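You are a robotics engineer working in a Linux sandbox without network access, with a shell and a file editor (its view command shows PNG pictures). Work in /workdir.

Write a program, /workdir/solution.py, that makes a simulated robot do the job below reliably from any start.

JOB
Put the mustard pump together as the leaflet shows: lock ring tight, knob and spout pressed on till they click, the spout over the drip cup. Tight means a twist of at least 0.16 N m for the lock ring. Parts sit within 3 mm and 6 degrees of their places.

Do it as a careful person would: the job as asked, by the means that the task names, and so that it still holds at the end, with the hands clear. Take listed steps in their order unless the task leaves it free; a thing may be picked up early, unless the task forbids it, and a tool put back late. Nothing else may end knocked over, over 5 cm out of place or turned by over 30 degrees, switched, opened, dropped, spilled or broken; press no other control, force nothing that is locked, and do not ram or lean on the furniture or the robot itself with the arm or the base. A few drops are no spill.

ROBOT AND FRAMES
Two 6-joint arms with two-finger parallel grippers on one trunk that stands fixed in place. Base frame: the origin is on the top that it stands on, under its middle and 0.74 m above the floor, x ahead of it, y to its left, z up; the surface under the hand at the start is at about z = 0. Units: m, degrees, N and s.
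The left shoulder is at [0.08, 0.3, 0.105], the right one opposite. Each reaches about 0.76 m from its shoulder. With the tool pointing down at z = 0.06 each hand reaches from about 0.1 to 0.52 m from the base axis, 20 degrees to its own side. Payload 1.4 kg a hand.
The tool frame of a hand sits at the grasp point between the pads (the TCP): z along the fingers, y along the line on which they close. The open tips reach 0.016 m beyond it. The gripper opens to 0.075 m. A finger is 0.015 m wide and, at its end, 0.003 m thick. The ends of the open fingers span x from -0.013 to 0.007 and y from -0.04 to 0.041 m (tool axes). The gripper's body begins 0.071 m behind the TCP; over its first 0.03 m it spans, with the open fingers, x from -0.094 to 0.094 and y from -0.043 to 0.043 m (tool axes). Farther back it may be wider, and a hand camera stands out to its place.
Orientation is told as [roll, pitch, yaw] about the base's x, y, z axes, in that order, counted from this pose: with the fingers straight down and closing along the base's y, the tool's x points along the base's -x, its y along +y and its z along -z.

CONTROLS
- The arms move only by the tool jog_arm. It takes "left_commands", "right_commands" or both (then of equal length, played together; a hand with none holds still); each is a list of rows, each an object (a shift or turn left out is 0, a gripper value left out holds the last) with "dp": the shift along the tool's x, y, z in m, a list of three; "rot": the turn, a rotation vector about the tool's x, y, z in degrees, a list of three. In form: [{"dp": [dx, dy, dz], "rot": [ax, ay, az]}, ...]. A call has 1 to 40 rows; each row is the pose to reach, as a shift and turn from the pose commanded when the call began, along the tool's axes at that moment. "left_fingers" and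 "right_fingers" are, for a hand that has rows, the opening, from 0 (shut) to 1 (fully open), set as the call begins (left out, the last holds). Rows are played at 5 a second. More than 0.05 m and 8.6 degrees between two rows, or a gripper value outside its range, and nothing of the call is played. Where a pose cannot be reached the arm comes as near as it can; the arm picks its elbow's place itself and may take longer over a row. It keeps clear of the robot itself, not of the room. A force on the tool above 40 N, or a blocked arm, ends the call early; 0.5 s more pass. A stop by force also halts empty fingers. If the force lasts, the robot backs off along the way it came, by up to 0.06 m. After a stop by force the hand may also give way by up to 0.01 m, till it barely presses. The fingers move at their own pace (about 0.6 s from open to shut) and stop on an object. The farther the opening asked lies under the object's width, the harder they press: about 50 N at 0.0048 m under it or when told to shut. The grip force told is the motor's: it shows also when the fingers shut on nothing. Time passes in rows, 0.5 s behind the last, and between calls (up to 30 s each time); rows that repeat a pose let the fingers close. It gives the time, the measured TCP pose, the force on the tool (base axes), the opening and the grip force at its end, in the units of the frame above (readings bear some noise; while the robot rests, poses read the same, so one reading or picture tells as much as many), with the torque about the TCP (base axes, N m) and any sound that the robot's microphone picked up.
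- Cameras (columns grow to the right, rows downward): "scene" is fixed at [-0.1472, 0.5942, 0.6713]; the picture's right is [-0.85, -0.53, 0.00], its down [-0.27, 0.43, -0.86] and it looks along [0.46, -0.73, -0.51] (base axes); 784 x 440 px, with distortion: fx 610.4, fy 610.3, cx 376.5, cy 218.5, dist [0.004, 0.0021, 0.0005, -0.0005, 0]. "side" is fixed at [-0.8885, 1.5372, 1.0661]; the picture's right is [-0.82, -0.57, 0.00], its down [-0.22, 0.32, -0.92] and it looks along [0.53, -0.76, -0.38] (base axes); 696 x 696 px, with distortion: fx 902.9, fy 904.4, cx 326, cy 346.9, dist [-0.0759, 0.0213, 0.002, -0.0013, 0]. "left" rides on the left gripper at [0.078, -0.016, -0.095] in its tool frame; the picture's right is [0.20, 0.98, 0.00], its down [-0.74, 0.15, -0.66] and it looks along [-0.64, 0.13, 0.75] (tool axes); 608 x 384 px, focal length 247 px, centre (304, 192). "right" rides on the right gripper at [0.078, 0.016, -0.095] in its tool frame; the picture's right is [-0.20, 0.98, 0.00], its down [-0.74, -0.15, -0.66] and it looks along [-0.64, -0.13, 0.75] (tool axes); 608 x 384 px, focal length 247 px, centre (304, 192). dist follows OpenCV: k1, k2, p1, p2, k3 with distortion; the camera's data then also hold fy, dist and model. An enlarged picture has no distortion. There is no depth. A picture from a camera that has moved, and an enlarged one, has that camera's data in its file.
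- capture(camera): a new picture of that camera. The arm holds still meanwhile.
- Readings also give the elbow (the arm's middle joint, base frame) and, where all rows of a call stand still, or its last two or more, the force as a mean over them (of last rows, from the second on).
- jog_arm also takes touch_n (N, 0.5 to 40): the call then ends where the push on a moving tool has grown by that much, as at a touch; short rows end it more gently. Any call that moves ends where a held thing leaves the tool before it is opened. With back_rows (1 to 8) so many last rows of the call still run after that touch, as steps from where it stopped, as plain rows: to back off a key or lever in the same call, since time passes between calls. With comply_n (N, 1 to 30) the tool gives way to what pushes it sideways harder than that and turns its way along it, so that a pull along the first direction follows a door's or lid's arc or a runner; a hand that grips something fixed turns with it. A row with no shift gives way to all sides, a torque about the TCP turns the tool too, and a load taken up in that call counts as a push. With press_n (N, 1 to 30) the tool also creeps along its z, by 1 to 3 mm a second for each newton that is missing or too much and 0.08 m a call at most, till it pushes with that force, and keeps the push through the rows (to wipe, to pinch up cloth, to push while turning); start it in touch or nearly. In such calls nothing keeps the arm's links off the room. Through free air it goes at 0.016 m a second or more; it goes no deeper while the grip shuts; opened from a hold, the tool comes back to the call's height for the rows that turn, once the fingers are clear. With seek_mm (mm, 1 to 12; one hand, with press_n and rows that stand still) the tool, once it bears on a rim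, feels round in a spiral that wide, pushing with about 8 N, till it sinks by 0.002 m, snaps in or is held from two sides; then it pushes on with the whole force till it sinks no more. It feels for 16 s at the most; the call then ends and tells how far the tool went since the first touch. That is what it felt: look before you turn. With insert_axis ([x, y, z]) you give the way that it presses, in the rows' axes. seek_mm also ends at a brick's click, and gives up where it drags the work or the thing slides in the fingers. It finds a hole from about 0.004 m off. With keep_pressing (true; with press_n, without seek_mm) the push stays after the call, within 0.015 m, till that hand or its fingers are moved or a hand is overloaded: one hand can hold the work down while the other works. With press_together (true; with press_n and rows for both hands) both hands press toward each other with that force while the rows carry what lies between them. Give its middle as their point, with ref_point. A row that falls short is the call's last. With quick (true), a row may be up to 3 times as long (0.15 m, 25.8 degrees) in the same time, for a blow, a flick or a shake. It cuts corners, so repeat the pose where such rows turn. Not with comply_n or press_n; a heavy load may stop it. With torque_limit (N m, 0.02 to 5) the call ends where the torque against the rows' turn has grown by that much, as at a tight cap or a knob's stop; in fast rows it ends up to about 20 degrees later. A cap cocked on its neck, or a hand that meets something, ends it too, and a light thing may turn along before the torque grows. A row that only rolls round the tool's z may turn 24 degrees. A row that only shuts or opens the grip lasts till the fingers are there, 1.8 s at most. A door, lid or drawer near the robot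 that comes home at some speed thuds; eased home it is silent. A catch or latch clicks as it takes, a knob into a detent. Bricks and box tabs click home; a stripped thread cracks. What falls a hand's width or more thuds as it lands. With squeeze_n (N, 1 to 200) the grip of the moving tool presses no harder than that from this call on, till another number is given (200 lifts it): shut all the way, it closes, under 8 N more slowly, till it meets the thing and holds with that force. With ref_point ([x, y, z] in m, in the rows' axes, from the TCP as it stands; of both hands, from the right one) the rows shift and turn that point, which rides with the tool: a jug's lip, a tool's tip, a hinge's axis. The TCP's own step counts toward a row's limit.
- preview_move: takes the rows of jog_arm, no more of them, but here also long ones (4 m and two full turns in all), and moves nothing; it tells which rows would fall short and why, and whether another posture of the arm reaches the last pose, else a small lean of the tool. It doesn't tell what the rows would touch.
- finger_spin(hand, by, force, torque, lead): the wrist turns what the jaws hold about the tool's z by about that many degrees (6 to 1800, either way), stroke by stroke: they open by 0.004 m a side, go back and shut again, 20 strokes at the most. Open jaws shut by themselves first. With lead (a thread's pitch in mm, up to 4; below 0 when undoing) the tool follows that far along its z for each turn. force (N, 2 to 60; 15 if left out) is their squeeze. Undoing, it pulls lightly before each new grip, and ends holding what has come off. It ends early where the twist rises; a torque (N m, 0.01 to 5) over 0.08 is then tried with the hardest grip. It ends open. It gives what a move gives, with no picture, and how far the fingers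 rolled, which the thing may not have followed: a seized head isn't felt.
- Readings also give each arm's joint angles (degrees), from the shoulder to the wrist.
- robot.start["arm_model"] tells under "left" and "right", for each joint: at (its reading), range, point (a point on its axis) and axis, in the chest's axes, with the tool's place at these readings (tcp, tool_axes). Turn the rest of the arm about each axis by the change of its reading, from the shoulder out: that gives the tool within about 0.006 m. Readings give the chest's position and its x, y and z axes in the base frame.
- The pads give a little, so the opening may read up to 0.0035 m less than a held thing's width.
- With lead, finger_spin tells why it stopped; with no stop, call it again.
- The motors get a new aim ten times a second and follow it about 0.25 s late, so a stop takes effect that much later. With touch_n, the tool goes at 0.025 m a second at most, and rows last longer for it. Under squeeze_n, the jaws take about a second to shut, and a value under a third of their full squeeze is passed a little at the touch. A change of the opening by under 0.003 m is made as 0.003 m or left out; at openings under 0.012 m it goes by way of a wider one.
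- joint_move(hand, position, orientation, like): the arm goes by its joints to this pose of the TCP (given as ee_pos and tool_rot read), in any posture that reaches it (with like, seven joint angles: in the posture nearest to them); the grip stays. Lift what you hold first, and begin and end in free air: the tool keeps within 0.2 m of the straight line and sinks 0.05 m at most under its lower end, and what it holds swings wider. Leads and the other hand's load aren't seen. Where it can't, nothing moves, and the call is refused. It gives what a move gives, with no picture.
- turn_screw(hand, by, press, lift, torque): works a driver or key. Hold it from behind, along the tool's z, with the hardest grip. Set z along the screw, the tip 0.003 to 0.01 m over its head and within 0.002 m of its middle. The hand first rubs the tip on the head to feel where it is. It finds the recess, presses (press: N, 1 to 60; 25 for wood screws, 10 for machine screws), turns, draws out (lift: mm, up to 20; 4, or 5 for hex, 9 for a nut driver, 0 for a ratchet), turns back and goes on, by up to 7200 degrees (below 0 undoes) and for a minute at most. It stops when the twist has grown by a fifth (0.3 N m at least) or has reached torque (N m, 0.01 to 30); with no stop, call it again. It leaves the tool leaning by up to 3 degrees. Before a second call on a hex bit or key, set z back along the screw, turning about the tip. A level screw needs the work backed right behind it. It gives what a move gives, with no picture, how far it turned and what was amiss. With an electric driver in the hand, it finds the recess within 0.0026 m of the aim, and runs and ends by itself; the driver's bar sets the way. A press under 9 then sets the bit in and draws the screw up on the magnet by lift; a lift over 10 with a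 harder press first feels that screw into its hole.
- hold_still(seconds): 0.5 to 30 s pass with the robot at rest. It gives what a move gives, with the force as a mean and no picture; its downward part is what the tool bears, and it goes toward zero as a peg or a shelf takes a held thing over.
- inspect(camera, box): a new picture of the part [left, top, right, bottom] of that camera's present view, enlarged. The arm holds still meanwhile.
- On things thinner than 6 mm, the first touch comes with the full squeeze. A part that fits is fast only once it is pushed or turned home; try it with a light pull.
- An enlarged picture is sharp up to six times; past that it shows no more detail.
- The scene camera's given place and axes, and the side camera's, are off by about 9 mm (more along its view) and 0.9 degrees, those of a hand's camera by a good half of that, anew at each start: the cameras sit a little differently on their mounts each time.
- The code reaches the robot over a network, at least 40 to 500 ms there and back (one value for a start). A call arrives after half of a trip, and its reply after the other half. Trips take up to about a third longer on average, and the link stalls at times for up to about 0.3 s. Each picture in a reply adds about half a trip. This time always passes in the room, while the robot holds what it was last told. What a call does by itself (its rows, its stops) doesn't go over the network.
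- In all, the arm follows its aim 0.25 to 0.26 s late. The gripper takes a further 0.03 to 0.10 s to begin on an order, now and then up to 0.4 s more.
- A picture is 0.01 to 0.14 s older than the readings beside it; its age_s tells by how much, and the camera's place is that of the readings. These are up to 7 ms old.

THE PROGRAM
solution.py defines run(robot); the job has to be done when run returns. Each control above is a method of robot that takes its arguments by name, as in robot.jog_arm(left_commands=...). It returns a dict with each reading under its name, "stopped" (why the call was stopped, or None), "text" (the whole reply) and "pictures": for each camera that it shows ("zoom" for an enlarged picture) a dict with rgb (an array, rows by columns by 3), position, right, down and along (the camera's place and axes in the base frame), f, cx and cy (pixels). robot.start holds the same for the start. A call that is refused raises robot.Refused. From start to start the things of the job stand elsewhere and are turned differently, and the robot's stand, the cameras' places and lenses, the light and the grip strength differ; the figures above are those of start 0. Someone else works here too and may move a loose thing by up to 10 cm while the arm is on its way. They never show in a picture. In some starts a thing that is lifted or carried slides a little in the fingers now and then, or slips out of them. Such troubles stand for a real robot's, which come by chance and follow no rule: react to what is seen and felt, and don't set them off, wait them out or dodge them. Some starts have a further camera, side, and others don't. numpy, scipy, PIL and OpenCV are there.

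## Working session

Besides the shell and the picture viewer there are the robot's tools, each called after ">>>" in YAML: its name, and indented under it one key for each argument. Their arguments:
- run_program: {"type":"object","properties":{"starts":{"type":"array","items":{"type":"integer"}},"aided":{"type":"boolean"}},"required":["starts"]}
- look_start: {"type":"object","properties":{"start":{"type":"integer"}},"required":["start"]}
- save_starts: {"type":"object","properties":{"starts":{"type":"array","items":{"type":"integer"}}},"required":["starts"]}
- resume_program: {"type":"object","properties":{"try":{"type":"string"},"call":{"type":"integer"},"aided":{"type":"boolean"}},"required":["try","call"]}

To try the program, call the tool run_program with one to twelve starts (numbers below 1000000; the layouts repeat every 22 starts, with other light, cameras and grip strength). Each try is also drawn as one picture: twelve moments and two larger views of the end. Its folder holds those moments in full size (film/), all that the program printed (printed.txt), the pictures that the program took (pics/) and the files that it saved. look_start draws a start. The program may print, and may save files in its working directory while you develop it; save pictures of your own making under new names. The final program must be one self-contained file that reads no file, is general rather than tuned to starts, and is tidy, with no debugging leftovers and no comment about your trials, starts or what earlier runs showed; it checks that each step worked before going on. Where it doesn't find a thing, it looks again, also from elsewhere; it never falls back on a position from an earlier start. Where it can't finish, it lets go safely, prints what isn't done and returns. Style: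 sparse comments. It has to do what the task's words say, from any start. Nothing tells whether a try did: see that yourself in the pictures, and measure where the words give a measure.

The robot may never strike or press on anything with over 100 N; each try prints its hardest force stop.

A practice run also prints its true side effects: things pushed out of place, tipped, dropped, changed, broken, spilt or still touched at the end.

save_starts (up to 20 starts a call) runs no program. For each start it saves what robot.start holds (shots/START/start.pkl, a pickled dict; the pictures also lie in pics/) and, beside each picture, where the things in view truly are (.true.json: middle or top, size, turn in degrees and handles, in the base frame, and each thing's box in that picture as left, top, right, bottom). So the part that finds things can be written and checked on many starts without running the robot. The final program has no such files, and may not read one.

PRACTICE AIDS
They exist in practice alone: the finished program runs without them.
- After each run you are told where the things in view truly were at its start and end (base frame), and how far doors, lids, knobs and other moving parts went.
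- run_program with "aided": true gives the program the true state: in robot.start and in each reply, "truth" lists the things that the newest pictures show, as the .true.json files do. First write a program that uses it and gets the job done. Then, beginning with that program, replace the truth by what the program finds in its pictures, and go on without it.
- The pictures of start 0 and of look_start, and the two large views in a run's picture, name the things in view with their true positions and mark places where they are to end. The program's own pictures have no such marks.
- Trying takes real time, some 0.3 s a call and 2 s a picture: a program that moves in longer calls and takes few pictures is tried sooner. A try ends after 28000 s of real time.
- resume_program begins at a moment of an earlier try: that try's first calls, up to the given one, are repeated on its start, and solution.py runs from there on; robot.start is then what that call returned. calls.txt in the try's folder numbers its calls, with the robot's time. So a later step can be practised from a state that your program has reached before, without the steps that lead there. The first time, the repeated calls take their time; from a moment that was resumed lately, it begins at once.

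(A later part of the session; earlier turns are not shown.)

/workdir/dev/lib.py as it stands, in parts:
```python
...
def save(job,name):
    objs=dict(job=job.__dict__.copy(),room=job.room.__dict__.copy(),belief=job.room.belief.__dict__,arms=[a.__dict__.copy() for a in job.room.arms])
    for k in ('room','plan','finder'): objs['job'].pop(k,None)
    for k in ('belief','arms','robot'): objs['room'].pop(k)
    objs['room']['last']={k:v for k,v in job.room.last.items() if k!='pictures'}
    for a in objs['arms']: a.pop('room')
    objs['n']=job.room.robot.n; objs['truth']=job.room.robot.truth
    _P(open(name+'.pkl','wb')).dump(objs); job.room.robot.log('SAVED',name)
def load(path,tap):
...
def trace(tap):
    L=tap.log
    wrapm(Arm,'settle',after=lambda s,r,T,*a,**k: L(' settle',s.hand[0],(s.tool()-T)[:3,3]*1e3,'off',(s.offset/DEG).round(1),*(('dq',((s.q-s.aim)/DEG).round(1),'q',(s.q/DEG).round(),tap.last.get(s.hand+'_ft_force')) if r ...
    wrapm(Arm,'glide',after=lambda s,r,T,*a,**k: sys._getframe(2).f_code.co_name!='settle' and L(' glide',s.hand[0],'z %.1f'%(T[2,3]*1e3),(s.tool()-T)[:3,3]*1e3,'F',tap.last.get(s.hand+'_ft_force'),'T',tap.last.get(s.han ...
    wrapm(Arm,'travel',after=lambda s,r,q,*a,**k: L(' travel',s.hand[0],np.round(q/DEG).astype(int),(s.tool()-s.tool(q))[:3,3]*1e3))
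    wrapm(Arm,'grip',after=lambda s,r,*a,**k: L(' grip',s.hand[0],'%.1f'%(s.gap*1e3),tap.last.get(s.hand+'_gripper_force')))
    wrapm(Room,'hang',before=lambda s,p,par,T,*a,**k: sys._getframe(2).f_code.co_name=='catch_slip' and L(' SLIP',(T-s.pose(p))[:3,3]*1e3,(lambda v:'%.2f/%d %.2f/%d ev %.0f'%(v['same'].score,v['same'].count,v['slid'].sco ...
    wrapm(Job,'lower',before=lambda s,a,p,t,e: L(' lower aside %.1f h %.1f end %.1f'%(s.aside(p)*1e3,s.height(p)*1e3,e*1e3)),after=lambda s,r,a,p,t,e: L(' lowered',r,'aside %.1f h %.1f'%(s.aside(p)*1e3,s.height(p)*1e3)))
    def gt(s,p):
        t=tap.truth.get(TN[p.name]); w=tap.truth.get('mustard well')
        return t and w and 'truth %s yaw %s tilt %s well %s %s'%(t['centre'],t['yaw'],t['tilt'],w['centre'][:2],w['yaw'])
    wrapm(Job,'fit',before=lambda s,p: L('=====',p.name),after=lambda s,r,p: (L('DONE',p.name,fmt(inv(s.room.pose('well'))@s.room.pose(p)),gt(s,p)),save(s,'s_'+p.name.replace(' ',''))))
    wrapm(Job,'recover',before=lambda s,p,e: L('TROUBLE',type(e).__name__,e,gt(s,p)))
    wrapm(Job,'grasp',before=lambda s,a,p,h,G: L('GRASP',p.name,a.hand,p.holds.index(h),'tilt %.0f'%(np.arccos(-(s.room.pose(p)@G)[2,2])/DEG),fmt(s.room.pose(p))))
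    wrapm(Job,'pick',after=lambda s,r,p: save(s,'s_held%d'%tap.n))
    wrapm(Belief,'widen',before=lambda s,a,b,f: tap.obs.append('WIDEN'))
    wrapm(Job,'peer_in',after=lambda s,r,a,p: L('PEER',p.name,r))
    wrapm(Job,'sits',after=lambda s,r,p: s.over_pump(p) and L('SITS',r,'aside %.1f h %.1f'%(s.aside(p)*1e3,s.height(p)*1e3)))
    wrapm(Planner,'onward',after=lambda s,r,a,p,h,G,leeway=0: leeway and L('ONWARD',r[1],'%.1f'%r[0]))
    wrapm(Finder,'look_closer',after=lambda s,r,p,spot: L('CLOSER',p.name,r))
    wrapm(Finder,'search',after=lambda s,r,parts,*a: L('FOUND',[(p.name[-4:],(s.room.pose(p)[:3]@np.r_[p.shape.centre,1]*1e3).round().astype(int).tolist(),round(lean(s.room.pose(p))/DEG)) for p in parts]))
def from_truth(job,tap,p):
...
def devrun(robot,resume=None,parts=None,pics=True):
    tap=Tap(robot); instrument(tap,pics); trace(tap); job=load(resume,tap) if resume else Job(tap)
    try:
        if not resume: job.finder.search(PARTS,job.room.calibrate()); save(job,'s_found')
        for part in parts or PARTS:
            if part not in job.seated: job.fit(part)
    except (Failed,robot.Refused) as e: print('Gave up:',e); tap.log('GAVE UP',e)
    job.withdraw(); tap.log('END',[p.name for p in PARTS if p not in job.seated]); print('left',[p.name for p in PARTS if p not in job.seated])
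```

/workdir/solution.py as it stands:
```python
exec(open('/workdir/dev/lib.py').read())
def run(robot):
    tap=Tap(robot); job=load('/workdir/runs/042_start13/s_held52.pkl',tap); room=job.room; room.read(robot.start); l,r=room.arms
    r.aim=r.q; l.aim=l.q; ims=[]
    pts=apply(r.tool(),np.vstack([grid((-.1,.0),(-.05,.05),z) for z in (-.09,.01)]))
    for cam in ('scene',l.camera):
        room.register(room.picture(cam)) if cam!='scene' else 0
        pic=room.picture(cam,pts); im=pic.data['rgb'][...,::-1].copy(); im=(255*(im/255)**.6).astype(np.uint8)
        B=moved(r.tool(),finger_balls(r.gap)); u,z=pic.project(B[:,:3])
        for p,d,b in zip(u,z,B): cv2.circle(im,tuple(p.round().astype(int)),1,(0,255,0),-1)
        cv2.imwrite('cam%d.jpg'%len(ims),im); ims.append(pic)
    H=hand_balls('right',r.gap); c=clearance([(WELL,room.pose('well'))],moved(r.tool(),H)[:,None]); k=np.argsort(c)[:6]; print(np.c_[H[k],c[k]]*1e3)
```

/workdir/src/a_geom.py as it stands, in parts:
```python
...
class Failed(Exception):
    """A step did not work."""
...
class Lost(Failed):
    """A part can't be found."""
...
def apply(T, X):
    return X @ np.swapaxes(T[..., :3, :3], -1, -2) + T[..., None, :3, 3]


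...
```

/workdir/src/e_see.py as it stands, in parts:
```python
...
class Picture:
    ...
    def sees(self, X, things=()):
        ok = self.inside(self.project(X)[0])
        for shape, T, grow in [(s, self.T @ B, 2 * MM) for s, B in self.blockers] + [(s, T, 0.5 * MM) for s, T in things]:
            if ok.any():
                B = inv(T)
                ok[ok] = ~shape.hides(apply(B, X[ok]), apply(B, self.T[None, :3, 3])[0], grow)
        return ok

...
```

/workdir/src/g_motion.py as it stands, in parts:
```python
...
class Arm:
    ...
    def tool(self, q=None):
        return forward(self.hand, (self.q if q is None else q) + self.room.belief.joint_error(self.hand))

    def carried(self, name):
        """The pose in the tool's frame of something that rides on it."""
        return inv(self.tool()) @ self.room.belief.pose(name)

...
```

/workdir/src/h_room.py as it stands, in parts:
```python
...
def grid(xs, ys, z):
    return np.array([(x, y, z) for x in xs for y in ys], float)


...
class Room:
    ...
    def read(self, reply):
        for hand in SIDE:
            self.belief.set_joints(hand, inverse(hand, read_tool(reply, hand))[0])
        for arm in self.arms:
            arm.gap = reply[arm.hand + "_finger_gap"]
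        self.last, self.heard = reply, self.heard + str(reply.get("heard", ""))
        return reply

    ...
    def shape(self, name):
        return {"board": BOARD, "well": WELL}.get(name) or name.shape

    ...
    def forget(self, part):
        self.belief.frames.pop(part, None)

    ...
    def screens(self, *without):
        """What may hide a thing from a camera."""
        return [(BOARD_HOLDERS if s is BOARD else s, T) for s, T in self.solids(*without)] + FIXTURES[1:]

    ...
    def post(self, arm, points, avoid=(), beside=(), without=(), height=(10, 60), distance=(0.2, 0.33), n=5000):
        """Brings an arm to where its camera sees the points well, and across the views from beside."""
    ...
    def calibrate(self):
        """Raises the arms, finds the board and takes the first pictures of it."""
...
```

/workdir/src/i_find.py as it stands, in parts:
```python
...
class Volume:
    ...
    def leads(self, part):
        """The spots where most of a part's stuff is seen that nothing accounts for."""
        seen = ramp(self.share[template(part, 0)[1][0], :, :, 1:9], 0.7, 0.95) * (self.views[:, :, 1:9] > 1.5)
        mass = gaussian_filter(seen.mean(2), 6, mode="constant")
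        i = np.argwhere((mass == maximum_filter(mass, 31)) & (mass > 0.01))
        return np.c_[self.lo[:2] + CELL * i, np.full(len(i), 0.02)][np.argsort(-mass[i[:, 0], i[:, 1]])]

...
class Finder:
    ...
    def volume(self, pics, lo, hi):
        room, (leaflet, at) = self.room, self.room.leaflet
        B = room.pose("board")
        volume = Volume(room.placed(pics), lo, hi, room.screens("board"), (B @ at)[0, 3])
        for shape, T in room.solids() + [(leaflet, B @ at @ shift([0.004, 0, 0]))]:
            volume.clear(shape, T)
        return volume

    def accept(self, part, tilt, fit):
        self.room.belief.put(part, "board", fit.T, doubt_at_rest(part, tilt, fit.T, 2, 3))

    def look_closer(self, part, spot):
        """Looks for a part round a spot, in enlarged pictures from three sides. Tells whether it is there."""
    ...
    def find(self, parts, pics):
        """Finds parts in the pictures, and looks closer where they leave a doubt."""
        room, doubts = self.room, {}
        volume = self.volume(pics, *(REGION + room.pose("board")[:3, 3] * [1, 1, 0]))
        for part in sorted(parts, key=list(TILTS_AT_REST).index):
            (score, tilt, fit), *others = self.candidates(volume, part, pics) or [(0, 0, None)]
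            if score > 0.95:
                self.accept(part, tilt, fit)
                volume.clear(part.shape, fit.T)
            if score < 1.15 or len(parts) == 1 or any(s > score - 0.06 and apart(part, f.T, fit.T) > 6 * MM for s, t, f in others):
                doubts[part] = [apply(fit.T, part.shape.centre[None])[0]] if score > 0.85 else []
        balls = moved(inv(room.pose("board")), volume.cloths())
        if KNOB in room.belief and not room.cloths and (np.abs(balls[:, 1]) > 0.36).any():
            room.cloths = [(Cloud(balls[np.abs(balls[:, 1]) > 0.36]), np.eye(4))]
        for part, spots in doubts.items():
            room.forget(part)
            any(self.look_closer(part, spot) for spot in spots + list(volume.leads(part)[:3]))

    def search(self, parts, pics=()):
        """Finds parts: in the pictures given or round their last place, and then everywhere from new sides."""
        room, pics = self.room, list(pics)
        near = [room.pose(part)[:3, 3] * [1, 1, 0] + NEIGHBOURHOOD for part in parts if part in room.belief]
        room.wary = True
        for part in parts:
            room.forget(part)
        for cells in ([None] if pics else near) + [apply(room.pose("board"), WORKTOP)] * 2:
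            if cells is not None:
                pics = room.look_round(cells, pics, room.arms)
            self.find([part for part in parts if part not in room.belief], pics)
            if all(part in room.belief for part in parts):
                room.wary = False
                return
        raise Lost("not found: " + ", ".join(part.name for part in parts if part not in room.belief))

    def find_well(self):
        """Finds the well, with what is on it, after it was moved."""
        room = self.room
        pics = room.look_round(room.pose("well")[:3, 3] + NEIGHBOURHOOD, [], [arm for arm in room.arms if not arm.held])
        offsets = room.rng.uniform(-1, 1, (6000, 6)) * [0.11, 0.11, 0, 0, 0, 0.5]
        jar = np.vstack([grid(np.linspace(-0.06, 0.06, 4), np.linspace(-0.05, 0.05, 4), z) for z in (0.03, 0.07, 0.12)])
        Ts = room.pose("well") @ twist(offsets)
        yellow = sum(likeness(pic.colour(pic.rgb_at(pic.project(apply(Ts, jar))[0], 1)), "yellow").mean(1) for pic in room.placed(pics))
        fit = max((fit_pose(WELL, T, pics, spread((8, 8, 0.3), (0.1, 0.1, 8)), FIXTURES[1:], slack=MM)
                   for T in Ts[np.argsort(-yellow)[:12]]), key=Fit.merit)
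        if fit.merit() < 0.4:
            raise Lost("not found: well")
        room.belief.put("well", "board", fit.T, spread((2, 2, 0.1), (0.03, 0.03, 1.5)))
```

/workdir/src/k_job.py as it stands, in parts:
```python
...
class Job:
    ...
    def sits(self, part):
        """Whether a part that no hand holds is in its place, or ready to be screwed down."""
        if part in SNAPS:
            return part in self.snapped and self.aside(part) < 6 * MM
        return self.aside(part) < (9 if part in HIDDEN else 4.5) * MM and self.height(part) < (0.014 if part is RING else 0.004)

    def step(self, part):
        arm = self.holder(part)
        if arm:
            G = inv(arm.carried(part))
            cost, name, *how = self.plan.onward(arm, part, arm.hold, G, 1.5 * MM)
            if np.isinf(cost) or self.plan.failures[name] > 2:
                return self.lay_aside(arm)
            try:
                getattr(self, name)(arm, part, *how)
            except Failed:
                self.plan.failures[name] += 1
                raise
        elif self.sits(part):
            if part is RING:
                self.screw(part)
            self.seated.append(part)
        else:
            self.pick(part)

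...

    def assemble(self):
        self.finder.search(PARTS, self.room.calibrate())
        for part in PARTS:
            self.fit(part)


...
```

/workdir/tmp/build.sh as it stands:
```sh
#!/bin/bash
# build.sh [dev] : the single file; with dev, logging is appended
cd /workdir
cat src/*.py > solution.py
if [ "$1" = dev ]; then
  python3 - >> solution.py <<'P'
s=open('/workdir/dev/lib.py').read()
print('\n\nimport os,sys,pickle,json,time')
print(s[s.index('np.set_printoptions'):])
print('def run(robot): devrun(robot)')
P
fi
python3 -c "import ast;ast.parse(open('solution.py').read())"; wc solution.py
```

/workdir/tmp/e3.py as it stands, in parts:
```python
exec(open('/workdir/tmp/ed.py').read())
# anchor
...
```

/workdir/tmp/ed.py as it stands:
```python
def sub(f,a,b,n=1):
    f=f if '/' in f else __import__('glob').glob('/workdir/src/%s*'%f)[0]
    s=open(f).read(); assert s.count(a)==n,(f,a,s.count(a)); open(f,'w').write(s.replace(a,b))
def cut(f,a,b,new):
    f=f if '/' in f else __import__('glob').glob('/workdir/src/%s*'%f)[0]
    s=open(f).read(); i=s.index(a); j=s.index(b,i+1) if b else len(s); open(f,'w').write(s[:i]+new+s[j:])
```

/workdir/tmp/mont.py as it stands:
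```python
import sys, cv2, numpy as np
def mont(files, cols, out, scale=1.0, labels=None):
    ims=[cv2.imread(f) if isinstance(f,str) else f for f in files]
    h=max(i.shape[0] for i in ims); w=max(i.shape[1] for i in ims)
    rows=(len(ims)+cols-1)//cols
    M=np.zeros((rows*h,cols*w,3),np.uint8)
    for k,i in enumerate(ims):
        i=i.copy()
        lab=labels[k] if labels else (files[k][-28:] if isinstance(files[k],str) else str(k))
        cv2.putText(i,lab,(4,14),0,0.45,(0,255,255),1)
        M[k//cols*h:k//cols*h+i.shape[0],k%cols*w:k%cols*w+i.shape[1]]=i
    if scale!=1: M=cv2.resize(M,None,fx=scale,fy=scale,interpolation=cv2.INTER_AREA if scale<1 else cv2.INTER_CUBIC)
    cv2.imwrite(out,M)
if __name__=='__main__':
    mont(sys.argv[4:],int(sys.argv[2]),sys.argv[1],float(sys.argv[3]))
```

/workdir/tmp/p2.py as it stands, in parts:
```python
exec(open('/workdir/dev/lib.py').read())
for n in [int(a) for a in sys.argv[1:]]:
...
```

```bash
cd /workdir; cat > tmp/e.py <<'E'
exec(open('/workdir/tmp/ed.py').read())
sub('i_','''                doubts[part] = [apply(fit.T, part.shape.centre[None])[0]] if score > 0.85 else []
''','''                doubts[part] = score, tilt, fit
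''')
cut('i_','        for part, spots in doubts.items():','    def search(','''        for part, (score, tilt, fit) in doubts.items():
            room.forget(part)
            spots = list(apply(fit.T, part.shape.centre[None]) if score > 0.85 else []) + list(volume.leads(part)[:3])
            if not any(self.look_closer(part, spot) for spot in spots) and score > 1.15:
                self.accept(part, tilt, fit)

''')
cut('i_','''            if all(part in room.belief for part in parts):''','    def find_well','''            if all(part in room.belief for part in parts):
                break
        room.wary = False
        if not all(part in room.belief for part in parts):
            raise Lost("not found: " + ", ".join(part.name for part in parts if part not in room.belief))

''')
sub('k_','''        elif self.sits(part):''','''        elif part not in self.room.belief:
            self.finder.search([part])
        elif self.sits(part):''')
cut('k_','    def assemble','def run','''    def take_stock(self):
        """Finds the parts. One that doesn't show yet is sought again when its turn comes."""
        for _ in range(3):
            with suppress(Failed, self.room.robot.Refused):
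                self.finder.search(PARTS, self.room.calibrate())
            if not self.room.wary:
                return
        raise Failed("the arms can't look round")

    def assemble(self):
        self.take_stock()
        for part in PARTS:
            self.fit(part)


''')
sub('/workdir/dev/lib.py',"job.finder.search(PARTS,job.room.calibrate()); save(job,'s_found')","job.take_stock(); save(job,'s_found')")
sub('/workdir/dev/lib.py',"for p in parts]))","for p in parts if p in s.room.belief]))")
E
python3 tmp/e.py; cat > tmp/t1.py <<'E'
exec(open('/workdir/dev/lib.py').read())
tap=type('T',(),{'start':{'right_ee_pos':0}})(); job=load('runs/042_start13/s_plunger.pkl',tap); room=job.room
room.forget(RING); room.wary=True
for c in ([.162,-.338,.02],[.217,-.352,.02],[.17,-.25,.02],[.2,.3,.02],[.15,0,.02],[.5,-.42,.02]):
  spot=np.array(c); size=.05; points = spot + np.vstack([grid((-size, size), (-size, size), z) for z in (-0.02, max(spot[2], 0.04))])
  for arm in room.arms:
    out=[]; eyes=[]; t0=time.time()
    for k in range(3):
        got=[]; arm.travel=lambda q,f: got.append(q)
        room.post(arm,points,beside=eyes,without=[RING],height=(35,80))
        lens=room.lenses[arm.camera]; lens.T=arm.tool(got[0])@arm.carried(arm.camera); eyes.append(lens.T[:3,3])
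        out.append('%.2f %s'%(lens.sees(points,room.screens(RING)).mean(),lens.T[:3,3].round(2)))
    print(c,arm.hand,out,'%.1f'%(time.time()-t0))
E
python3 tmp/t1.py
```

```text
[0.162, -0.338, 0.02] left ['0.75 [ 0.19 -0.    0.28]', '0.75 [0.14 0.01 0.28]', '0.75 [ 0.31 -0.05  0.29]'] 0.3
[0.162, -0.338, 0.02] right ['0.75 [ 0.23 -0.36  0.34]', '0.38 [ 0.35 -0.24  0.3 ]', '0.75 [ 0.18 -0.28  0.31]'] 0.1
[0.217, -0.352, 0.02] left ['1.00 [ 0.09 -0.07  0.27]', '1.00 [ 0.26 -0.12  0.34]', '1.00 [0.17 0.01 0.33]'] 0.3
[0.217, -0.352, 0.02] right ['1.00 [ 0.3  -0.37  0.32]', '1.00 [ 0.21 -0.45  0.32]', '1.00 [ 0.27 -0.27  0.31]'] 0.2
[0.17, -0.25, 0.02] left ['1.00 [ 0.06 -0.09  0.29]', '1.00 [ 0.28 -0.11  0.37]', '1.00 [0.17 0.04 0.26]'] 0.7
[0.17, -0.25, 0.02] right ['0.88 [ 0.27 -0.35  0.31]', '1.00 [ 0.16 -0.12  0.3 ]', '0.75 [ 0.27 -0.23  0.32]'] 0.1
[0.2, 0.3, 0.02] left ['1.00 [0.27 0.22 0.31]', '0.75 [0.17 0.21 0.3 ]', '1.00 [0.33 0.28 0.3 ]'] 0.1
[0.2, 0.3, 0.02] right ['1.00 [0.12 0.02 0.3 ]', '1.00 [ 0.26 -0.06  0.31]', '0.75 [-0.07  0.13  0.26]'] 0.3
[0.15, 0, 0.02] left ['1.00 [0.1  0.07 0.3 ]', '1.00 [0.22 0.03 0.33]', '1.00 [0.17 0.05 0.32]'] 0.6
[0.15, 0, 0.02] right ['1.00 [ 0.06 -0.06  0.3 ]', '1.00 [ 0.18 -0.12  0.34]', '1.00 [0.08 0.03 0.33]'] 0.6
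[0.5, -0.42, 0.02] left ['0.12 [0.32 0.01 0.24]', '0.12 [0.32 0.01 0.24]', '0.12 [0.32 0.01 0.24]'] 0.1
[0.5, -0.42, 0.02] right ['0.88 [ 0.25 -0.22  0.3 ]', '0.88 [ 0.47 -0.47  0.33]', '0.88 [ 0.4  -0.43  0.33]'] 0.8
```

```bash
cd /workdir; tmp/build.sh dev; cat tmp/ev.sh tmp/sm.sh tmp/lg.sh
```

```text
  2402  15523 126827 solution.py
#!/bin/bash
W=${W:-130} /workdir/tmp/sm.sh $1 'TROUBLE|GAVE|SLIP|ONWARD (hand|put)|CLOSER.*False|PEER.*False|SITS False|STOPPED.*(block|force|left the)|REACH|REFUSED|lowered False' | sed 's/ truth.*//' | awk '{k=$0; sub(/^#[0-9]+ /,"",k); if(k==p){c++} else {if(c)print "   x"c+1; c=0; print} p=k}'
#!/bin/bash
# sm.sh RUN : summary of the main events
for d in /workdir/runs/$1*; do echo "== $(basename $d)"; grep -E "${2:-TROUBLE|GAVE|END|DONE|SLIP|ONWARD (hand|put)|CLOSER|PEER.*False|WIDEN.*WIDEN|SITS False|STOPPED|REACH|REFUSED|lowered False}" $d/log.txt | sed 's/  */ /g; s/\[ /[/g; s/ \]/]/g; s/\b0\././g' | cut -d' ' -f1,4- | cut -c1-${W:-170}; tail -1 $d/log.txt | cut -d' ' -f1-3; done
#!/bin/bash
# lg.sh RUN [from-pattern] : compact log
f=$(ls -d /workdir/runs/$1*|head -1)/log.txt
awk -v p="${2:-=====}" 'index($0,p){f=1} f' $f | sed 's/  */ /g; s/\[ /[/g; s/ \]/]/g; s/ score / /; s/ moved / /; s/ deg$//' | cut -d' ' -f1,4- | cut -c1-${W:-220}
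```

>>> run_program:
  starts: [11,13,15,16,18,19]
  aided: true

```text
start 11: the program ran to its end; ended at 1032 s after 499 calls; force stops 0; side effects: none; picture: runs/044_start11/film.png
truly, at the start (base frame, m): drip cup middle [0.369, -0.346, 0.028], turned -22.0 degrees; pump lid middle [0.458, 0.055, 0.029], turned -99.0 degrees; pump barrel middle [0.297, -0.036, 0.076], turned -107.0 degrees; valve ball middle [0.29, -0.32, 0.03], turned 90.0 degrees; pump spring middle [0.39, -0.08, 0.057], turned -90.0 degrees; pump plunger middle [0.503, -0.055, 0.052], turned -145.0 degrees; lock ring middle [0.217, -0.352, 0.021], turned -81.0 degrees; pump knob middle [0.503, -0.364, 0.028], turned -71.0 degrees; pump spout middle [0.528, -0.179, 0.016], turned 11.0 degrees; red napkin middle [0.481, 0.276, 0.018], its own corners [[0.499, 0.269, 0.008], [0.533, 0.195, 0.01], [0.459, 0.161, 0.001], [0.379, 0.378, 0.001]], 33% lying open; blue peg tin middle [0.27, 0.34, 0.015], turned -90.0 degrees; clothes peg middle [0.26, 0.245, 0.006], turned -90.0 degrees; mustard well middle [0.34, -0.206, 0.077], turned -90.0 degrees; blue drying board middle [0.375, -0.205, 0.019], turned -90.0 degrees; green fry carton middle [0.37, 0.54, 0.012], turned -90.0 degrees; yellow t-shirt middle [0.341, -0.682, 0.032], its own corners (two of the hem, then the upper outer ends) [[0.345, -0.761, 0.001], [0.337, -0.689, 0.001], [0.439, -0.633, 0.001], [0.264, -0.737, 0.001]], the middle of its top edge [0.363, -0.598, 0.005], 21% lying open
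truly, at the end (base frame, m): drip cup middle [0.271, -0.206, 0.04], turned -12.0 degrees; pump lid middle [0.376, -0.206, 0.151], turned -90.0 degrees; pump barrel middle [0.394, -0.206, 0.112], turned -155.0 degrees; valve ball middle [0.395, -0.206, 0.061], turned 129.0 degrees; pump spring middle [0.394, -0.206, 0.104], turned -80.0 degrees; pump plunger middle [0.395, -0.206, 0.189], turned -146.0 degrees; lock ring middle [0.394, -0.206, 0.169], turned 174.0 degrees; pump knob middle [0.395, -0.206, 0.233], turned -41.0 degrees; pump spout middle [0.303, -0.206, 0.19], turned -91.0 degrees; green fry carton middle [0.37, 0.54, 0.012], turned -90.0 degrees; yellow t-shirt middle [0.341, -0.682, 0.032], its own corners (two of the hem, then the upper outer ends) [[0.345, -0.761, 0.001], [0.337, -0.689, 0.001], [0.439, -0.633, 0.001], [0.264, -0.737, 0.001]], the middle of its top edge [0.363, -0.598, 0.005], 21% lying open; pizza box lid flap middle [0.285, 0.625, 0.002], turned to 0.0 degrees (shut 90.0, open 0.0); red fry carton middle [0.21, 0.54, 0.012], turned -90.0 degrees; blue peg tin middle [0.27, 0.34, 0.015], turned -90.0 degrees; red napkin middle [0.481, 0.276, 0.018], its own corners [[0.499, 0.269, 0.008], [0.533, 0.195, 0.01], [0.459, 0.161, 0.001], [0.379, 0.378, 0.001]], 33% lying open; box leaflet middle [0.619, 0.89, 0.133], turned -90.0 degrees
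truly, parts that move: pizza box lid flap turns from 90 (shut) to 0 (open) degrees: 0 at the start, 0 to 0 on the way, 0 at the end; pizza box left lid wing turns from 90 (shut) to 0 (open) degrees: 0 at the start, 0 to 0 on the way, 0 at the end; pizza box lid turns from 90 (shut) to 0 (open) degrees: 0 at the start, 0 to 0 on the way, 0 at the end
left []

start 13: the program ran to its end; ended at 1011 s after 463 calls; force stops 0; side effects: none; picture: runs/044_start13/film.png
truly, at the start (base frame, m): drip cup middle [0.446, -0.484, 0.028], turned -54.0 degrees; pump lid middle [0.383, 0.036, 0.029], turned -2.0 degrees; pump barrel middle [0.242, -0.005, 0.076], turned -34.0 degrees; valve ball middle [0.29, -0.32, 0.03], turned 90.0 degrees; pump spring middle [0.39, -0.08, 0.057], turned -90.0 degrees; pump plunger middle [0.371, -0.395, 0.052], turned 107.0 degrees; lock ring middle [0.204, -0.377, 0.018], turned -34.0 degrees; pump knob middle [0.44, -0.399, 0.028], turned -118.0 degrees; pump spout middle [0.523, -0.448, 0.02], turned 0.0 degrees; red napkin middle [0.481, 0.276, 0.018], its own corners [[0.499, 0.269, 0.008], [0.533, 0.195, 0.01], [0.459, 0.161, 0.001], [0.379, 0.378, 0.001]], 33% lying open; blue peg tin middle [0.27, 0.34, 0.015], turned -90.0 degrees; clothes peg middle [0.26, 0.245, 0.006], turned -90.0 degrees; yellow t-shirt middle [0.341, -0.682, 0.032], its own corners (two of the hem, then the upper outer ends) [[0.345, -0.761, 0.001], [0.337, -0.689, 0.001], [0.439, -0.633, 0.001], [0.264, -0.737, 0.001]], the middle of its top edge [0.363, -0.598, 0.005], 21% lying open; green fry carton middle [0.37, 0.54, 0.012], turned -90.0 degrees; red fry carton middle [0.21, 0.54, 0.012], turned -90.0 degrees; pizza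 box lid flap middle [0.285, 0.625, 0.002], turned to 0.0 degrees (shut 90.0, open 0.0)
truly, at the end (base frame, m): drip cup middle [0.271, -0.207, 0.04], turned -31.0 degrees; pump lid middle [0.376, -0.205, 0.151], turned -89.0 degrees; pump barrel middle [0.394, -0.205, 0.112], turned -84.0 degrees; valve ball middle [0.394, -0.206, 0.061], turned -89.0 degrees; pump spring middle [0.394, -0.206, 0.104], turned -92.0 degrees; pump plunger middle [0.395, -0.205, 0.189], turned 136.0 degrees; lock ring middle [0.394, -0.205, 0.169], turned 176.0 degrees; pump knob middle [0.395, -0.205, 0.232], turned -78.0 degrees; pump spout middle [0.304, -0.205, 0.19], turned -90.0 degrees; green fry carton middle [0.37, 0.54, 0.012], turned -90.0 degrees; yellow t-shirt middle [0.341, -0.682, 0.032], its own corners (two of the hem, then the upper outer ends) [[0.345, -0.761, 0.001], [0.337, -0.689, 0.001], [0.439, -0.633, 0.001], [0.264, -0.737, 0.001]], the middle of its top edge [0.363, -0.598, 0.005], 21% lying open; pizza box lid flap middle [0.285, 0.625, 0.002], turned to 0.0 degrees (shut 90.0, open 0.0); red fry carton middle [0.21, 0.54, 0.012], turned -90.0 degrees; pizza box lid middle [0.285, 0.738, 0.002], turned to 0.0 degrees (shut 90.0, open 0.0); pizza box right lid wing middle [0.177, 0.735, 0.002], turned to 0.0 degrees (shut 90.0, open 0.0); blue peg tin middle [0.27, 0.34, 0.015], turned -90.0 degrees
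truly, parts that move: pizza box lid flap turns from 90 (shut) to 0 (open) degrees: 0 at the start, 0 to 0 on the way, 0 at the end; pizza box lid turns from 90 (shut) to 0 (open) degrees: 0 at the start, 0 to 0 on the way, 0 at the end; pizza box right lid wing turns from 90 (shut) to 0 (open) degrees: 0 at the start, 0 to 0 on the way, 0 at the end; pizza box left lid wing turns from 90 (shut) to 0 (open) degrees: 0 at the start, 0 to 0 on the way, 0 at the end
left []

start 15: the program ran to its end; ended at 1240 s after 532 calls; force stops 0; side effects: none; picture: runs/044_start15/film.png
truly, at the start (base frame, m): drip cup middle [0.445, -0.365, 0.028], turned -44.0 degrees; pump lid middle [0.345, 0.037, 0.029], turned 165.0 degrees; pump barrel middle [0.152, -0.066, 0.064], turned -124.0 degrees; valve ball middle [0.24, -0.32, 0.03], turned 90.0 degrees; pump spring middle [0.34, -0.08, 0.057], turned -90.0 degrees; pump plunger middle [0.354, -0.416, 0.052], turned -159.0 degrees; lock ring middle [0.189, -0.394, 0.024], turned 26.0 degrees; pump knob middle [0.444, -0.588, 0.016], turned 99.0 degrees; pump spout middle [0.338, -0.375, 0.051], turned -90.0 degrees; red napkin middle [0.431, 0.276, 0.018], its own corners [[0.449, 0.269, 0.008], [0.483, 0.195, 0.01], [0.409, 0.161, 0.001], [0.329, 0.378, 0.001]], 33% lying open; blue peg tin middle [0.22, 0.34, 0.015], turned -90.0 degrees; yellow t-shirt middle [0.291, -0.682, 0.032], its own corners (two of the hem, then the upper outer ends) [[0.295, -0.761, 0.001], [0.287, -0.689, 0.001], [0.389, -0.633, 0.001], [0.214, -0.737, 0.001]], the middle of its top edge [0.313, -0.598, 0.005], 21% lying open; green fry carton middle [0.32, 0.54, 0.012], turned -90.0 degrees; red fry carton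 middle [0.16, 0.54, 0.012], turned -90.0 degrees; mustard well middle [0.29, -0.205, 0.077], turned -90.0 degrees; blue drying board middle [0.325, -0.205, 0.019], turned -90.0 degrees
truly, at the end (base frame, m): drip cup middle [0.22, -0.204, 0.04], turned -157.0 degrees; pump lid middle [0.324, -0.205, 0.151], turned -89.0 degrees; pump barrel middle [0.342, -0.205, 0.112], turned 148.0 degrees; valve ball middle [0.342, -0.205, 0.061], turned 28.0 degrees; pump spring middle [0.342, -0.205, 0.104], turned -84.0 degrees; pump plunger middle [0.342, -0.205, 0.189], turned -137.0 degrees; lock ring middle [0.342, -0.205, 0.169], turned -15.0 degrees; pump knob middle [0.342, -0.205, 0.232], turned 29.0 degrees; pump spout middle [0.252, -0.205, 0.19], turned -91.0 degrees; yellow t-shirt middle [0.291, -0.682, 0.032], its own corners (two of the hem, then the upper outer ends) [[0.295, -0.761, 0.001], [0.287, -0.689, 0.001], [0.389, -0.633, 0.001], [0.214, -0.737, 0.001]], the middle of its top edge [0.313, -0.598, 0.005], 21% lying open; red fry carton middle [0.16, 0.54, 0.012], turned -90.0 degrees; red napkin middle [0.431, 0.276, 0.018], its own corners [[0.449, 0.269, 0.008], [0.483, 0.195, 0.01], [0.409, 0.161, 0.001], [0.329, 0.378, 0.001]], 33% lying open; blue peg tin middle [0.22, 0.34, 0.015], turned -90.0 degrees; mustard well middle [0.29, -0.205, 0.077], turned -90.0 degrees
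truly, parts that move: pizza box left lid wing turns from 90 (shut) to 0 (open) degrees: 0 at the start, 0 to 0 on the way, 0 at the end; pizza box lid flap turns from 90 (shut) to 0 (open) degrees: 0 at the start, 0 to 0 on the way, 0 at the end; pizza box lid turns from 90 (shut) to 0 (open) degrees: 0 at the start, 0 to 0 on the way, 0 at the end; pizza box left back ear turns from 90 (shut) to 0 (open) degrees: 0 at the start, 0 to 0 on the way, 0 at the end
left []

start 16: the program ran to its end; ended at 1163 s after 476 calls; force stops 0; side effects: none; picture: runs/044_start16/film.png
truly, at the start (base frame, m): drip cup middle [0.436, -0.447, 0.028], turned -142.0 degrees; pump lid middle [0.437, 0.055, 0.029], turned -90.0 degrees; pump barrel middle [0.26, 0.051, 0.076], turned 116.0 degrees; valve ball middle [0.29, -0.27, 0.03], turned 90.0 degrees; pump spring middle [0.39, -0.03, 0.057], turned -90.0 degrees; pump plunger middle [0.483, -0.193, 0.052], turned 67.0 degrees; lock ring middle [0.214, -0.344, 0.02], turned 101.0 degrees; pump knob middle [0.449, -0.325, 0.028], turned 104.0 degrees; pump spout middle [0.357, -0.337, 0.021], turned -28.0 degrees; red napkin middle [0.481, 0.326, 0.018], its own corners [[0.499, 0.319, 0.008], [0.533, 0.245, 0.01], [0.459, 0.211, 0.001], [0.379, 0.428, 0.001]], 33% lying open; mustard well middle [0.34, -0.155, 0.077], turned -90.0 degrees; clothes peg middle [0.26, 0.295, 0.006], turned -90.0 degrees; blue drying board middle [0.375, -0.155, 0.019], turned -90.0 degrees; blue peg tin middle [0.27, 0.39, 0.015], turned -90.0 degrees; pump leaflet middle [0.656, -0.151, 0.133], turned -90.0 degrees; green fry carton middle [0.37, 0.59, 0.012], turned -90.0 degrees
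truly, at the end (base frame, m): drip cup middle [0.27, -0.156, 0.04], turned 91.0 degrees; pump lid middle [0.375, -0.155, 0.151], turned -91.0 degrees; pump barrel middle [0.394, -0.155, 0.112], turned 71.0 degrees; valve ball middle [0.394, -0.155, 0.061], turned 128.0 degrees; pump spring middle [0.395, -0.156, 0.104], turned -86.0 degrees; pump plunger middle [0.394, -0.155, 0.189], turned 49.0 degrees; lock ring middle [0.393, -0.155, 0.169], turned -2.0 degrees; pump knob middle [0.394, -0.155, 0.232], turned 135.0 degrees; pump spout middle [0.303, -0.155, 0.19], turned -89.0 degrees; yellow t-shirt middle [0.341, -0.632, 0.032], its own corners (two of the hem, then the upper outer ends) [[0.345, -0.711, 0.001], [0.337, -0.639, 0.001], [0.439, -0.583, 0.001], [0.264, -0.687, 0.001]], the middle of its top edge [0.363, -0.548, 0.005], 21% lying open; green fry carton middle [0.37, 0.59, 0.012], turned -90.0 degrees; blue peg tin middle [0.27, 0.39, 0.015], turned -90.0 degrees; red napkin middle [0.481, 0.326, 0.018], its own corners [[0.499, 0.319, 0.008], [0.533, 0.245, 0.01], [0.459, 0.211, 0.001], [0.379, 0.428, 0.001]], 33% lying open; clothes peg middle [0.26, 0.295, 0.006], turned -90.0 degrees
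truly, parts that move: pizza box lid flap turns from 90 (shut) to 0 (open) degrees: 0 at the start, 0 to 0 on the way, 0 at the end; pizza box left lid wing turns from 90 (shut) to 0 (open) degrees: 0 at the start, 0 to 0 on the way, 0 at the end; pizza box lid turns from 90 (shut) to 0 (open) degrees: 0 at the start, 0 to 0 on the way, 0 at the end
left []

start 18: the program ran to its end; ended at 1100 s after 490 calls; force stops 0; side effects: none; picture: runs/044_start18/film.png
truly, at the start (base frame, m): drip cup middle [0.391, -0.31, 0.028], turned -108.0 degrees; pump lid middle [0.373, 0.069, 0.029], turned -54.0 degrees; pump barrel middle [0.194, -0.011, 0.076], turned 136.0 degrees; valve ball middle [0.24, -0.32, 0.03], turned 90.0 degrees; pump spring middle [0.34, -0.08, 0.057], turned -90.0 degrees; pump plunger middle [0.444, -0.056, 0.052], turned -147.0 degrees; lock ring middle [0.153, -0.409, 0.018], turned 33.0 degrees; pump knob middle [0.285, -0.496, 0.028], turned -68.0 degrees; pump spout middle [0.297, -0.413, 0.021], turned -66.0 degrees; red napkin middle [0.431, 0.276, 0.018], its own corners [[0.449, 0.269, 0.008], [0.483, 0.195, 0.01], [0.409, 0.161, 0.001], [0.329, 0.378, 0.001]], 33% lying open; blue peg tin middle [0.22, 0.34, 0.015], turned -90.0 degrees; yellow t-shirt middle [0.291, -0.682, 0.032], its own corners (two of the hem, then the upper outer ends) [[0.295, -0.761, 0.001], [0.287, -0.689, 0.001], [0.389, -0.633, 0.001], [0.214, -0.737, 0.001]], the middle of its top edge [0.313, -0.598, 0.005], 21% lying open; clothes peg middle [0.21, 0.245, 0.006], turned -90.0 degrees; green fry carton middle [0.32, 0.54, 0.012], turned -90.0 degrees; red fry carton middle [0.16, 0.54, 0.012], turned -90.0 degrees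; mustard well middle [0.29, -0.205, 0.077], turned -90.0 degrees
truly, at the end (base frame, m): drip cup middle [0.22, -0.204, 0.04], turned 140.0 degrees; pump lid middle [0.324, -0.205, 0.151], turned -90.0 degrees; pump barrel middle [0.343, -0.205, 0.112], turned 92.0 degrees; valve ball middle [0.343, -0.206, 0.061], turned 171.0 degrees; pump spring middle [0.344, -0.205, 0.104], turned -83.0 degrees; pump plunger middle [0.342, -0.205, 0.189], turned -151.0 degrees; lock ring middle [0.342, -0.205, 0.169], turned -122.0 degrees; pump knob middle [0.342, -0.205, 0.232], turned -9.0 degrees; pump spout middle [0.252, -0.204, 0.19], turned -92.0 degrees; green fry carton middle [0.32, 0.54, 0.012], turned -90.0 degrees; yellow t-shirt middle [0.291, -0.682, 0.032], its own corners (two of the hem, then the upper outer ends) [[0.295, -0.761, 0.001], [0.287, -0.689, 0.001], [0.389, -0.633, 0.001], [0.214, -0.737, 0.001]], the middle of its top edge [0.313, -0.598, 0.005], 21% lying open; pizza box left lid wing middle [0.343, 0.735, 0.002], turned to 0.0 degrees (shut 90.0, open 0.0); pizza box lid flap middle [0.235, 0.625, 0.002], turned to 0.0 degrees (shut 90.0, open 0.0); pizza box lid middle [0.235, 0.738, 0.002], turned to 0.0 degrees (shut 90.0, open 0.0); red fry carton middle [0.16, 0.54, 0.012], turned -90.0 degrees; pizza box left back ear middle [0.353, 0.857, 0.002], turned to 0.0 degrees (shut 90.0, open 0.0)
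truly, parts that move: pizza box left lid wing turns from 90 (shut) to 0 (open) degrees: 0 at the start, 0 to 0 on the way, 0 at the end; pizza box lid flap turns from 90 (shut) to 0 (open) degrees: 0 at the start, 0 to 0 on the way, 0 at the end; pizza box lid turns from 90 (shut) to 0 (open) degrees: 0 at the start, 0 to 0 on the way, 0 at the end; pizza box left back ear turns from 90 (shut) to 0 (open) degrees: 0 at the start, 0 to 0 on the way, 0 at the end
left []

start 19: the program ran to its end; ended at 1080 s after 561 calls; force stops 0; side effects: pump spout is still touched; picture: runs/044_start19/film.png
truly, at the start (base frame, m): drip cup middle [0.509, -0.401, 0.028], turned -115.0 degrees; pump lid middle [0.38, 0.026, 0.029], turned 59.0 degrees; pump barrel middle [0.235, -0.078, 0.076], turned 140.0 degrees; valve ball middle [0.29, -0.32, 0.03], turned 90.0 degrees; pump spring middle [0.39, -0.08, 0.057], turned -90.0 degrees; pump plunger middle [0.524, -0.17, 0.052], turned -106.0 degrees; lock ring middle [0.216, -0.334, 0.021], turned 101.0 degrees; pump knob middle [0.326, -0.495, 0.028], turned -46.0 degrees; pump spout middle [0.487, -0.12, 0.021], turned -142.0 degrees; red napkin middle [0.481, 0.276, 0.018], its own corners [[0.499, 0.269, 0.008], [0.533, 0.195, 0.01], [0.459, 0.161, 0.001], [0.379, 0.378, 0.001]], 33% lying open; blue peg tin middle [0.27, 0.34, 0.015], turned -90.0 degrees; clothes peg middle [0.26, 0.245, 0.006], turned -90.0 degrees; mustard well middle [0.34, -0.206, 0.077], turned -89.0 degrees; blue drying board middle [0.375, -0.205, 0.019], turned -90.0 degrees; green fry carton middle [0.37, 0.54, 0.012], turned -90.0 degrees; yellow t-shirt middle [0.341, -0.682, 0.032], its own corners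 (two of the hem, then the upper outer ends) [[0.345, -0.761, 0.001], [0.337, -0.689, 0.001], [0.439, -0.633, 0.001], [0.264, -0.737, 0.001]], the middle of its top edge [0.363, -0.598, 0.005], 21% lying open
truly, at the end (base frame, m): drip cup middle [0.271, -0.206, 0.04], turned -94.0 degrees; pump lid middle [0.376, -0.206, 0.151], turned -90.0 degrees; pump barrel middle [0.394, -0.205, 0.112], turned 97.0 degrees; valve ball middle [0.394, -0.206, 0.061], turned 134.0 degrees; pump spring middle [0.394, -0.205, 0.104], turned -92.0 degrees; pump plunger middle [0.394, -0.206, 0.189], turned -74.0 degrees; lock ring middle [0.394, -0.206, 0.169], turned -19.0 degrees; pump knob middle [0.394, -0.206, 0.233], turned 3.0 degrees; pump spout middle [0.378, -0.57, 0.227], turned -130.0 degrees; green fry carton middle [0.37, 0.54, 0.012], turned -90.0 degrees; yellow t-shirt middle [0.341, -0.682, 0.032], its own corners (two of the hem, then the upper outer ends) [[0.345, -0.761, 0.001], [0.337, -0.689, 0.001], [0.439, -0.633, 0.001], [0.264, -0.737, 0.001]], the middle of its top edge [0.363, -0.598, 0.005], 21% lying open; pizza box lid flap middle [0.285, 0.625, 0.002], turned to 0.0 degrees (shut 90.0, open 0.0); pizza box left lid wing middle [0.393, 0.735, 0.002], turned to 0.0 degrees (shut 90.0, open 0.0); red fry carton middle [0.21, 0.54, 0.012], turned -90.0 degrees; pizza box lid middle [0.285, 0.738, 0.002], turned to 0.0 degrees (shut 90.0, open 0.0); pizza box right lid wing middle [0.177, 0.735, 0.002], turned to 0.0 degrees (shut 90.0, open 0.0)
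truly, parts that move: pizza box lid flap turns from 90 (shut) to 0 (open) degrees: 0 at the start, 0 to 0 on the way, 0 at the end; pizza box left lid wing turns from 90 (shut) to 0 (open) degrees: 0 at the start, 0 to 0 on the way, 0 at the end; pizza box lid turns from 90 (shut) to 0 (open) degrees: 0 at the start, 0 to 0 on the way, 0 at the end; pizza box left back ear turns from 90 (shut) to 0 (open) degrees: 0 at the start, 0 to 0 on the way, 0 at the end; pizza box right lid wing turns from 90 (shut) to 0 (open) degrees: 0 at the start, 0 to 0 on the way, 0 at the end
Gave up: no place to put the spout down
left ['spout']
```

```bash
cd /workdir; W=120 tmp/ev.sh 044; W=170 tmp/lg.sh 044_start19 '===== spout' | head -60
```

```text
== 044_start11
#260 TROUBLE Failed the lock ring lies otherwise than it seemed
#444 ONWARD hand_over 8.3
#485 STOPPED stopped in row 4 (left hand): the arm was blocked; the commanded pose is now the measured 
#499 t1032 c78
== 044_start13
#115 SLIP [-.99 -.58 8.04] .73/172 .82/167 ev 1250
#120 SLIP [2. .24 -7.63] .72/165 .89/174 ev 1344
#407 SLIP [-2.13 -6.06 -6.83] .43/103 .81/109 ev 448
#407 ONWARD hand_over 8.5
#463 t1011 c77
== 044_start15
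#88 SLIP [1.19 3.02 3.3] .39/255 .47/251 ev 40
#374 REACH arm can: row 13 (row 13: joint 4 at its end (1 is at the shoulder); short by .015 m and 3.0 degrees)
#374 TROUBLE Stopped the right arm was stopped: out of reach
#409 ONWARD hand_over 7.7
#453 STOPPED stopped in row 4 (left hand): the arm was blocked; the commanded pose is now the measured 
#479 ONWARD hand_over 8.1
#532 t1240 c90
== 044_start16
#251 TROUBLE Failed the lock ring lies otherwise than it seemed
#476 t1163 c69
== 044_start18
#424 SLIP [.88 -4.3 2.34] .63/151 .69/153 ev 228
#424 ONWARD hand_over 7.8
#490 t1100 c76
== 044_start19
#54 TROUBLE Failed the drip cup is not where it was
#130 SLIP [2.27 -.25 -1.83] .48/247 .53/246 ev 71
#301 TROUBLE Failed the lock ring is not where it was
#470 ONWARD hand_over 6.9
#486 TROUBLE Failed no place to put the spout down
   x21
#552 GAVE UP no place to put the spout down
#561 t1080 c92
#457 ===== spout
#457 GRASP spout left 5 tilt 33 [506.4 -77.9 23.2] yaw 127.5 lean 96.4
#458 travel l [34 37 74 38 83 71] [-1.72 -0.06 -3.97]
#462 obs l:board 0.97/63 2.0 | l:spout 0.74/178 0.8 | s:spout 0.80/76 0.2
#462 settle l [-1.88 0.19 0.37] off [-0.1 0.6 -0.9 0.2 -0. -0.1]
#465 obs l:spout 0.73/184 1.2
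#465 settle l [0.17 -0.13 0.05] off [-0. 0.7 -0.8 0.1 0. -0.1]
#467 obs l:spout 0.77/179 1.3
#467 glide l z 32.3 [0.13 -0.92 2.39] F [-1.3, 0.9, 0.0] T [0.01, 0.0, -0.03]
#468 grip l 12.4 54.0
#469 glide l z 79.7 [-1.68 1.09 -8.49] F [-3.0, 2.8, -2.0] T [-0.02, -0.03, -0.03]
#470 obs l:spout 0.80/152 0.5
#470 SAVED s_held470
#470 ONWARD hand_over 6.9
#471 travel l [24 -31 117 56 78 78] [-2.11 0.45 3.67]
#473 obs l:spout 0.83/152 0.1 | s:spout 0.79/133 6.2
#473 GRASP spout right 0 tilt 84 [273.5 119.5 220.8] yaw 147.3 lean 87.7
#474 travel r [71 -31 154 -28 89 -97] [1.21 -2.19 -4.96]
#477 obs r:spout 0.84/146 2.6 | s:spout 0.75/140 1.2
#477 settle r [-2.19 0.74 -0.54] off [0.3 -0.3 -0.5 -0.1 0.3 -0.3]
#480 obs r:spout 0.78/148 0.8
#480 settle r [-1. 0.63 -1.07] off [-0. -0.2 -0.5 -0.2 -0.1 -0.1]
#482 obs r:spout 0.81/146 0.9
#482 grip r 12.0 54.0
#484 grip l 23.3 0.0
#485 glide l z 268.3 [4.06 1.15 1.76] F [-2.2, -1.4, 0.0] T [0.04, -0.01, 0.04]
#486 obs r:spout 0.74/134 1.0
#486 ONWARD place inf
#486 TROUBLE Failed no place to put the spout down truth [0.264, 0.074, 0.226] yaw 137.0 tilt 90 well [0.34, -0.206] -89.0
#489 glide r z 232.3 [-0.2 -0.41 0.1] F [-1.1, -1.8, -1.4] T [-0.02, 0.03, 0.0]
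#489 ONWARD place inf
#489 TROUBLE Failed no place to put the spout down truth [0.264, 0.073, 0.236] yaw 137.0 tilt 90 well [0.34, -0.206] -89.0
#492 glide r z 242.5 [0.48 0.6 1.47] F [0.6, 1.8, -1.0] T [-0.01, 0.01, -0.03]
#492 ONWARD place inf
#492 TROUBLE Failed no place to put the spout down truth [0.264, 0.074, 0.247] yaw 138.0 tilt 90 well [0.34, -0.206] -89.0
#495 glide r z 254.0 [0.66 0.6 0.23] F [-1.3, -0.2, -1.5] T [0.0, 0.0, -0.06]
#495 ONWARD place inf
#495 TROUBLE Failed no place to put the spout down truth [0.264, 0.075, 0.257] yaw 138.0 tilt 90 well [0.34, -0.206] -89.0
#498 grip l 23.3 0.1
#499 glide l z 304.8 [6.5 -1.07 -1.23] F [-0.3, -2.7, -1.3] T [0.01, -0.07, 0.07]
#501 glide r z 264.7 [0.34 -0.11 -1.19] F [-1.2, -0.3, -0.7] T [-0.01, 0.0, -0.06]
#501 ONWARD place inf
#501 TROUBLE Failed no place to put the spout down truth [0.265, 0.075, 0.267] yaw 138.0 tilt 90 well [0.34, -0.206] -89.0
#504 glide r z 273.6 [-0.65 -1.71 0.23] F [0.6, -1.1, -2.7] T [0.02, 0.01, 0.0]
#504 ONWARD place inf
#504 TROUBLE Failed no place to put the spout down truth [0.264, 0.073, 0.277] yaw 139.0 tilt 90 well [0.34, -0.206] -89.0
#507 glide r z 284.1 [-0.16 -0.8 1.21] F [1.1, -0.3, -1.5] T [0.03, 0.04, 0.01]
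#507 ONWARD place inf
#507 TROUBLE Failed no place to put the spout down truth [0.264, 0.072, 0.288] yaw 140.0 tilt 90 well [0.34, -0.206] -89.0
#510 glide r z 295.4 [-0.18 0. 0.98] F [0.3, 0.8, -0.3] T [-0.01, 0.02, -0.01]
#510 ONWARD place inf
#510 TROUBLE Failed no place to put the spout down truth [0.264, 0.072, 0.299] yaw 140.0 tilt 90 well [0.34, -0.206] -89.0
#513 glide r z 306.4 [0.92 -0.9 -0.42] F [-0.4, -0.5, -1.8] T [0.03, 0.0, 0.02]
#513 ONWARD place inf
#513 TROUBLE Failed no place to put the spout down truth [0.264, 0.072, 0.309] yaw 140.0 tilt 90 well [0.34, -0.206] -89.0
#516 glide r z 316.2 [0.01 -0.81 1.68] F [-1.0, 1.3, -1.6] T [0.02, 0.05, -0.02]
#516 ONWARD place inf
#516 TROUBLE Failed no place to put the spout down truth [0.264, 0.071, 0.32] yaw 141.0 tilt 91 well [0.34, -0.206] -89.0
#519 glide r z 328.0 [-1.38 -0.7 1.06] F [0.2, -0.3, -2.3] T [0.07, -0.03, 0.03]
#519 ONWARD place inf
```

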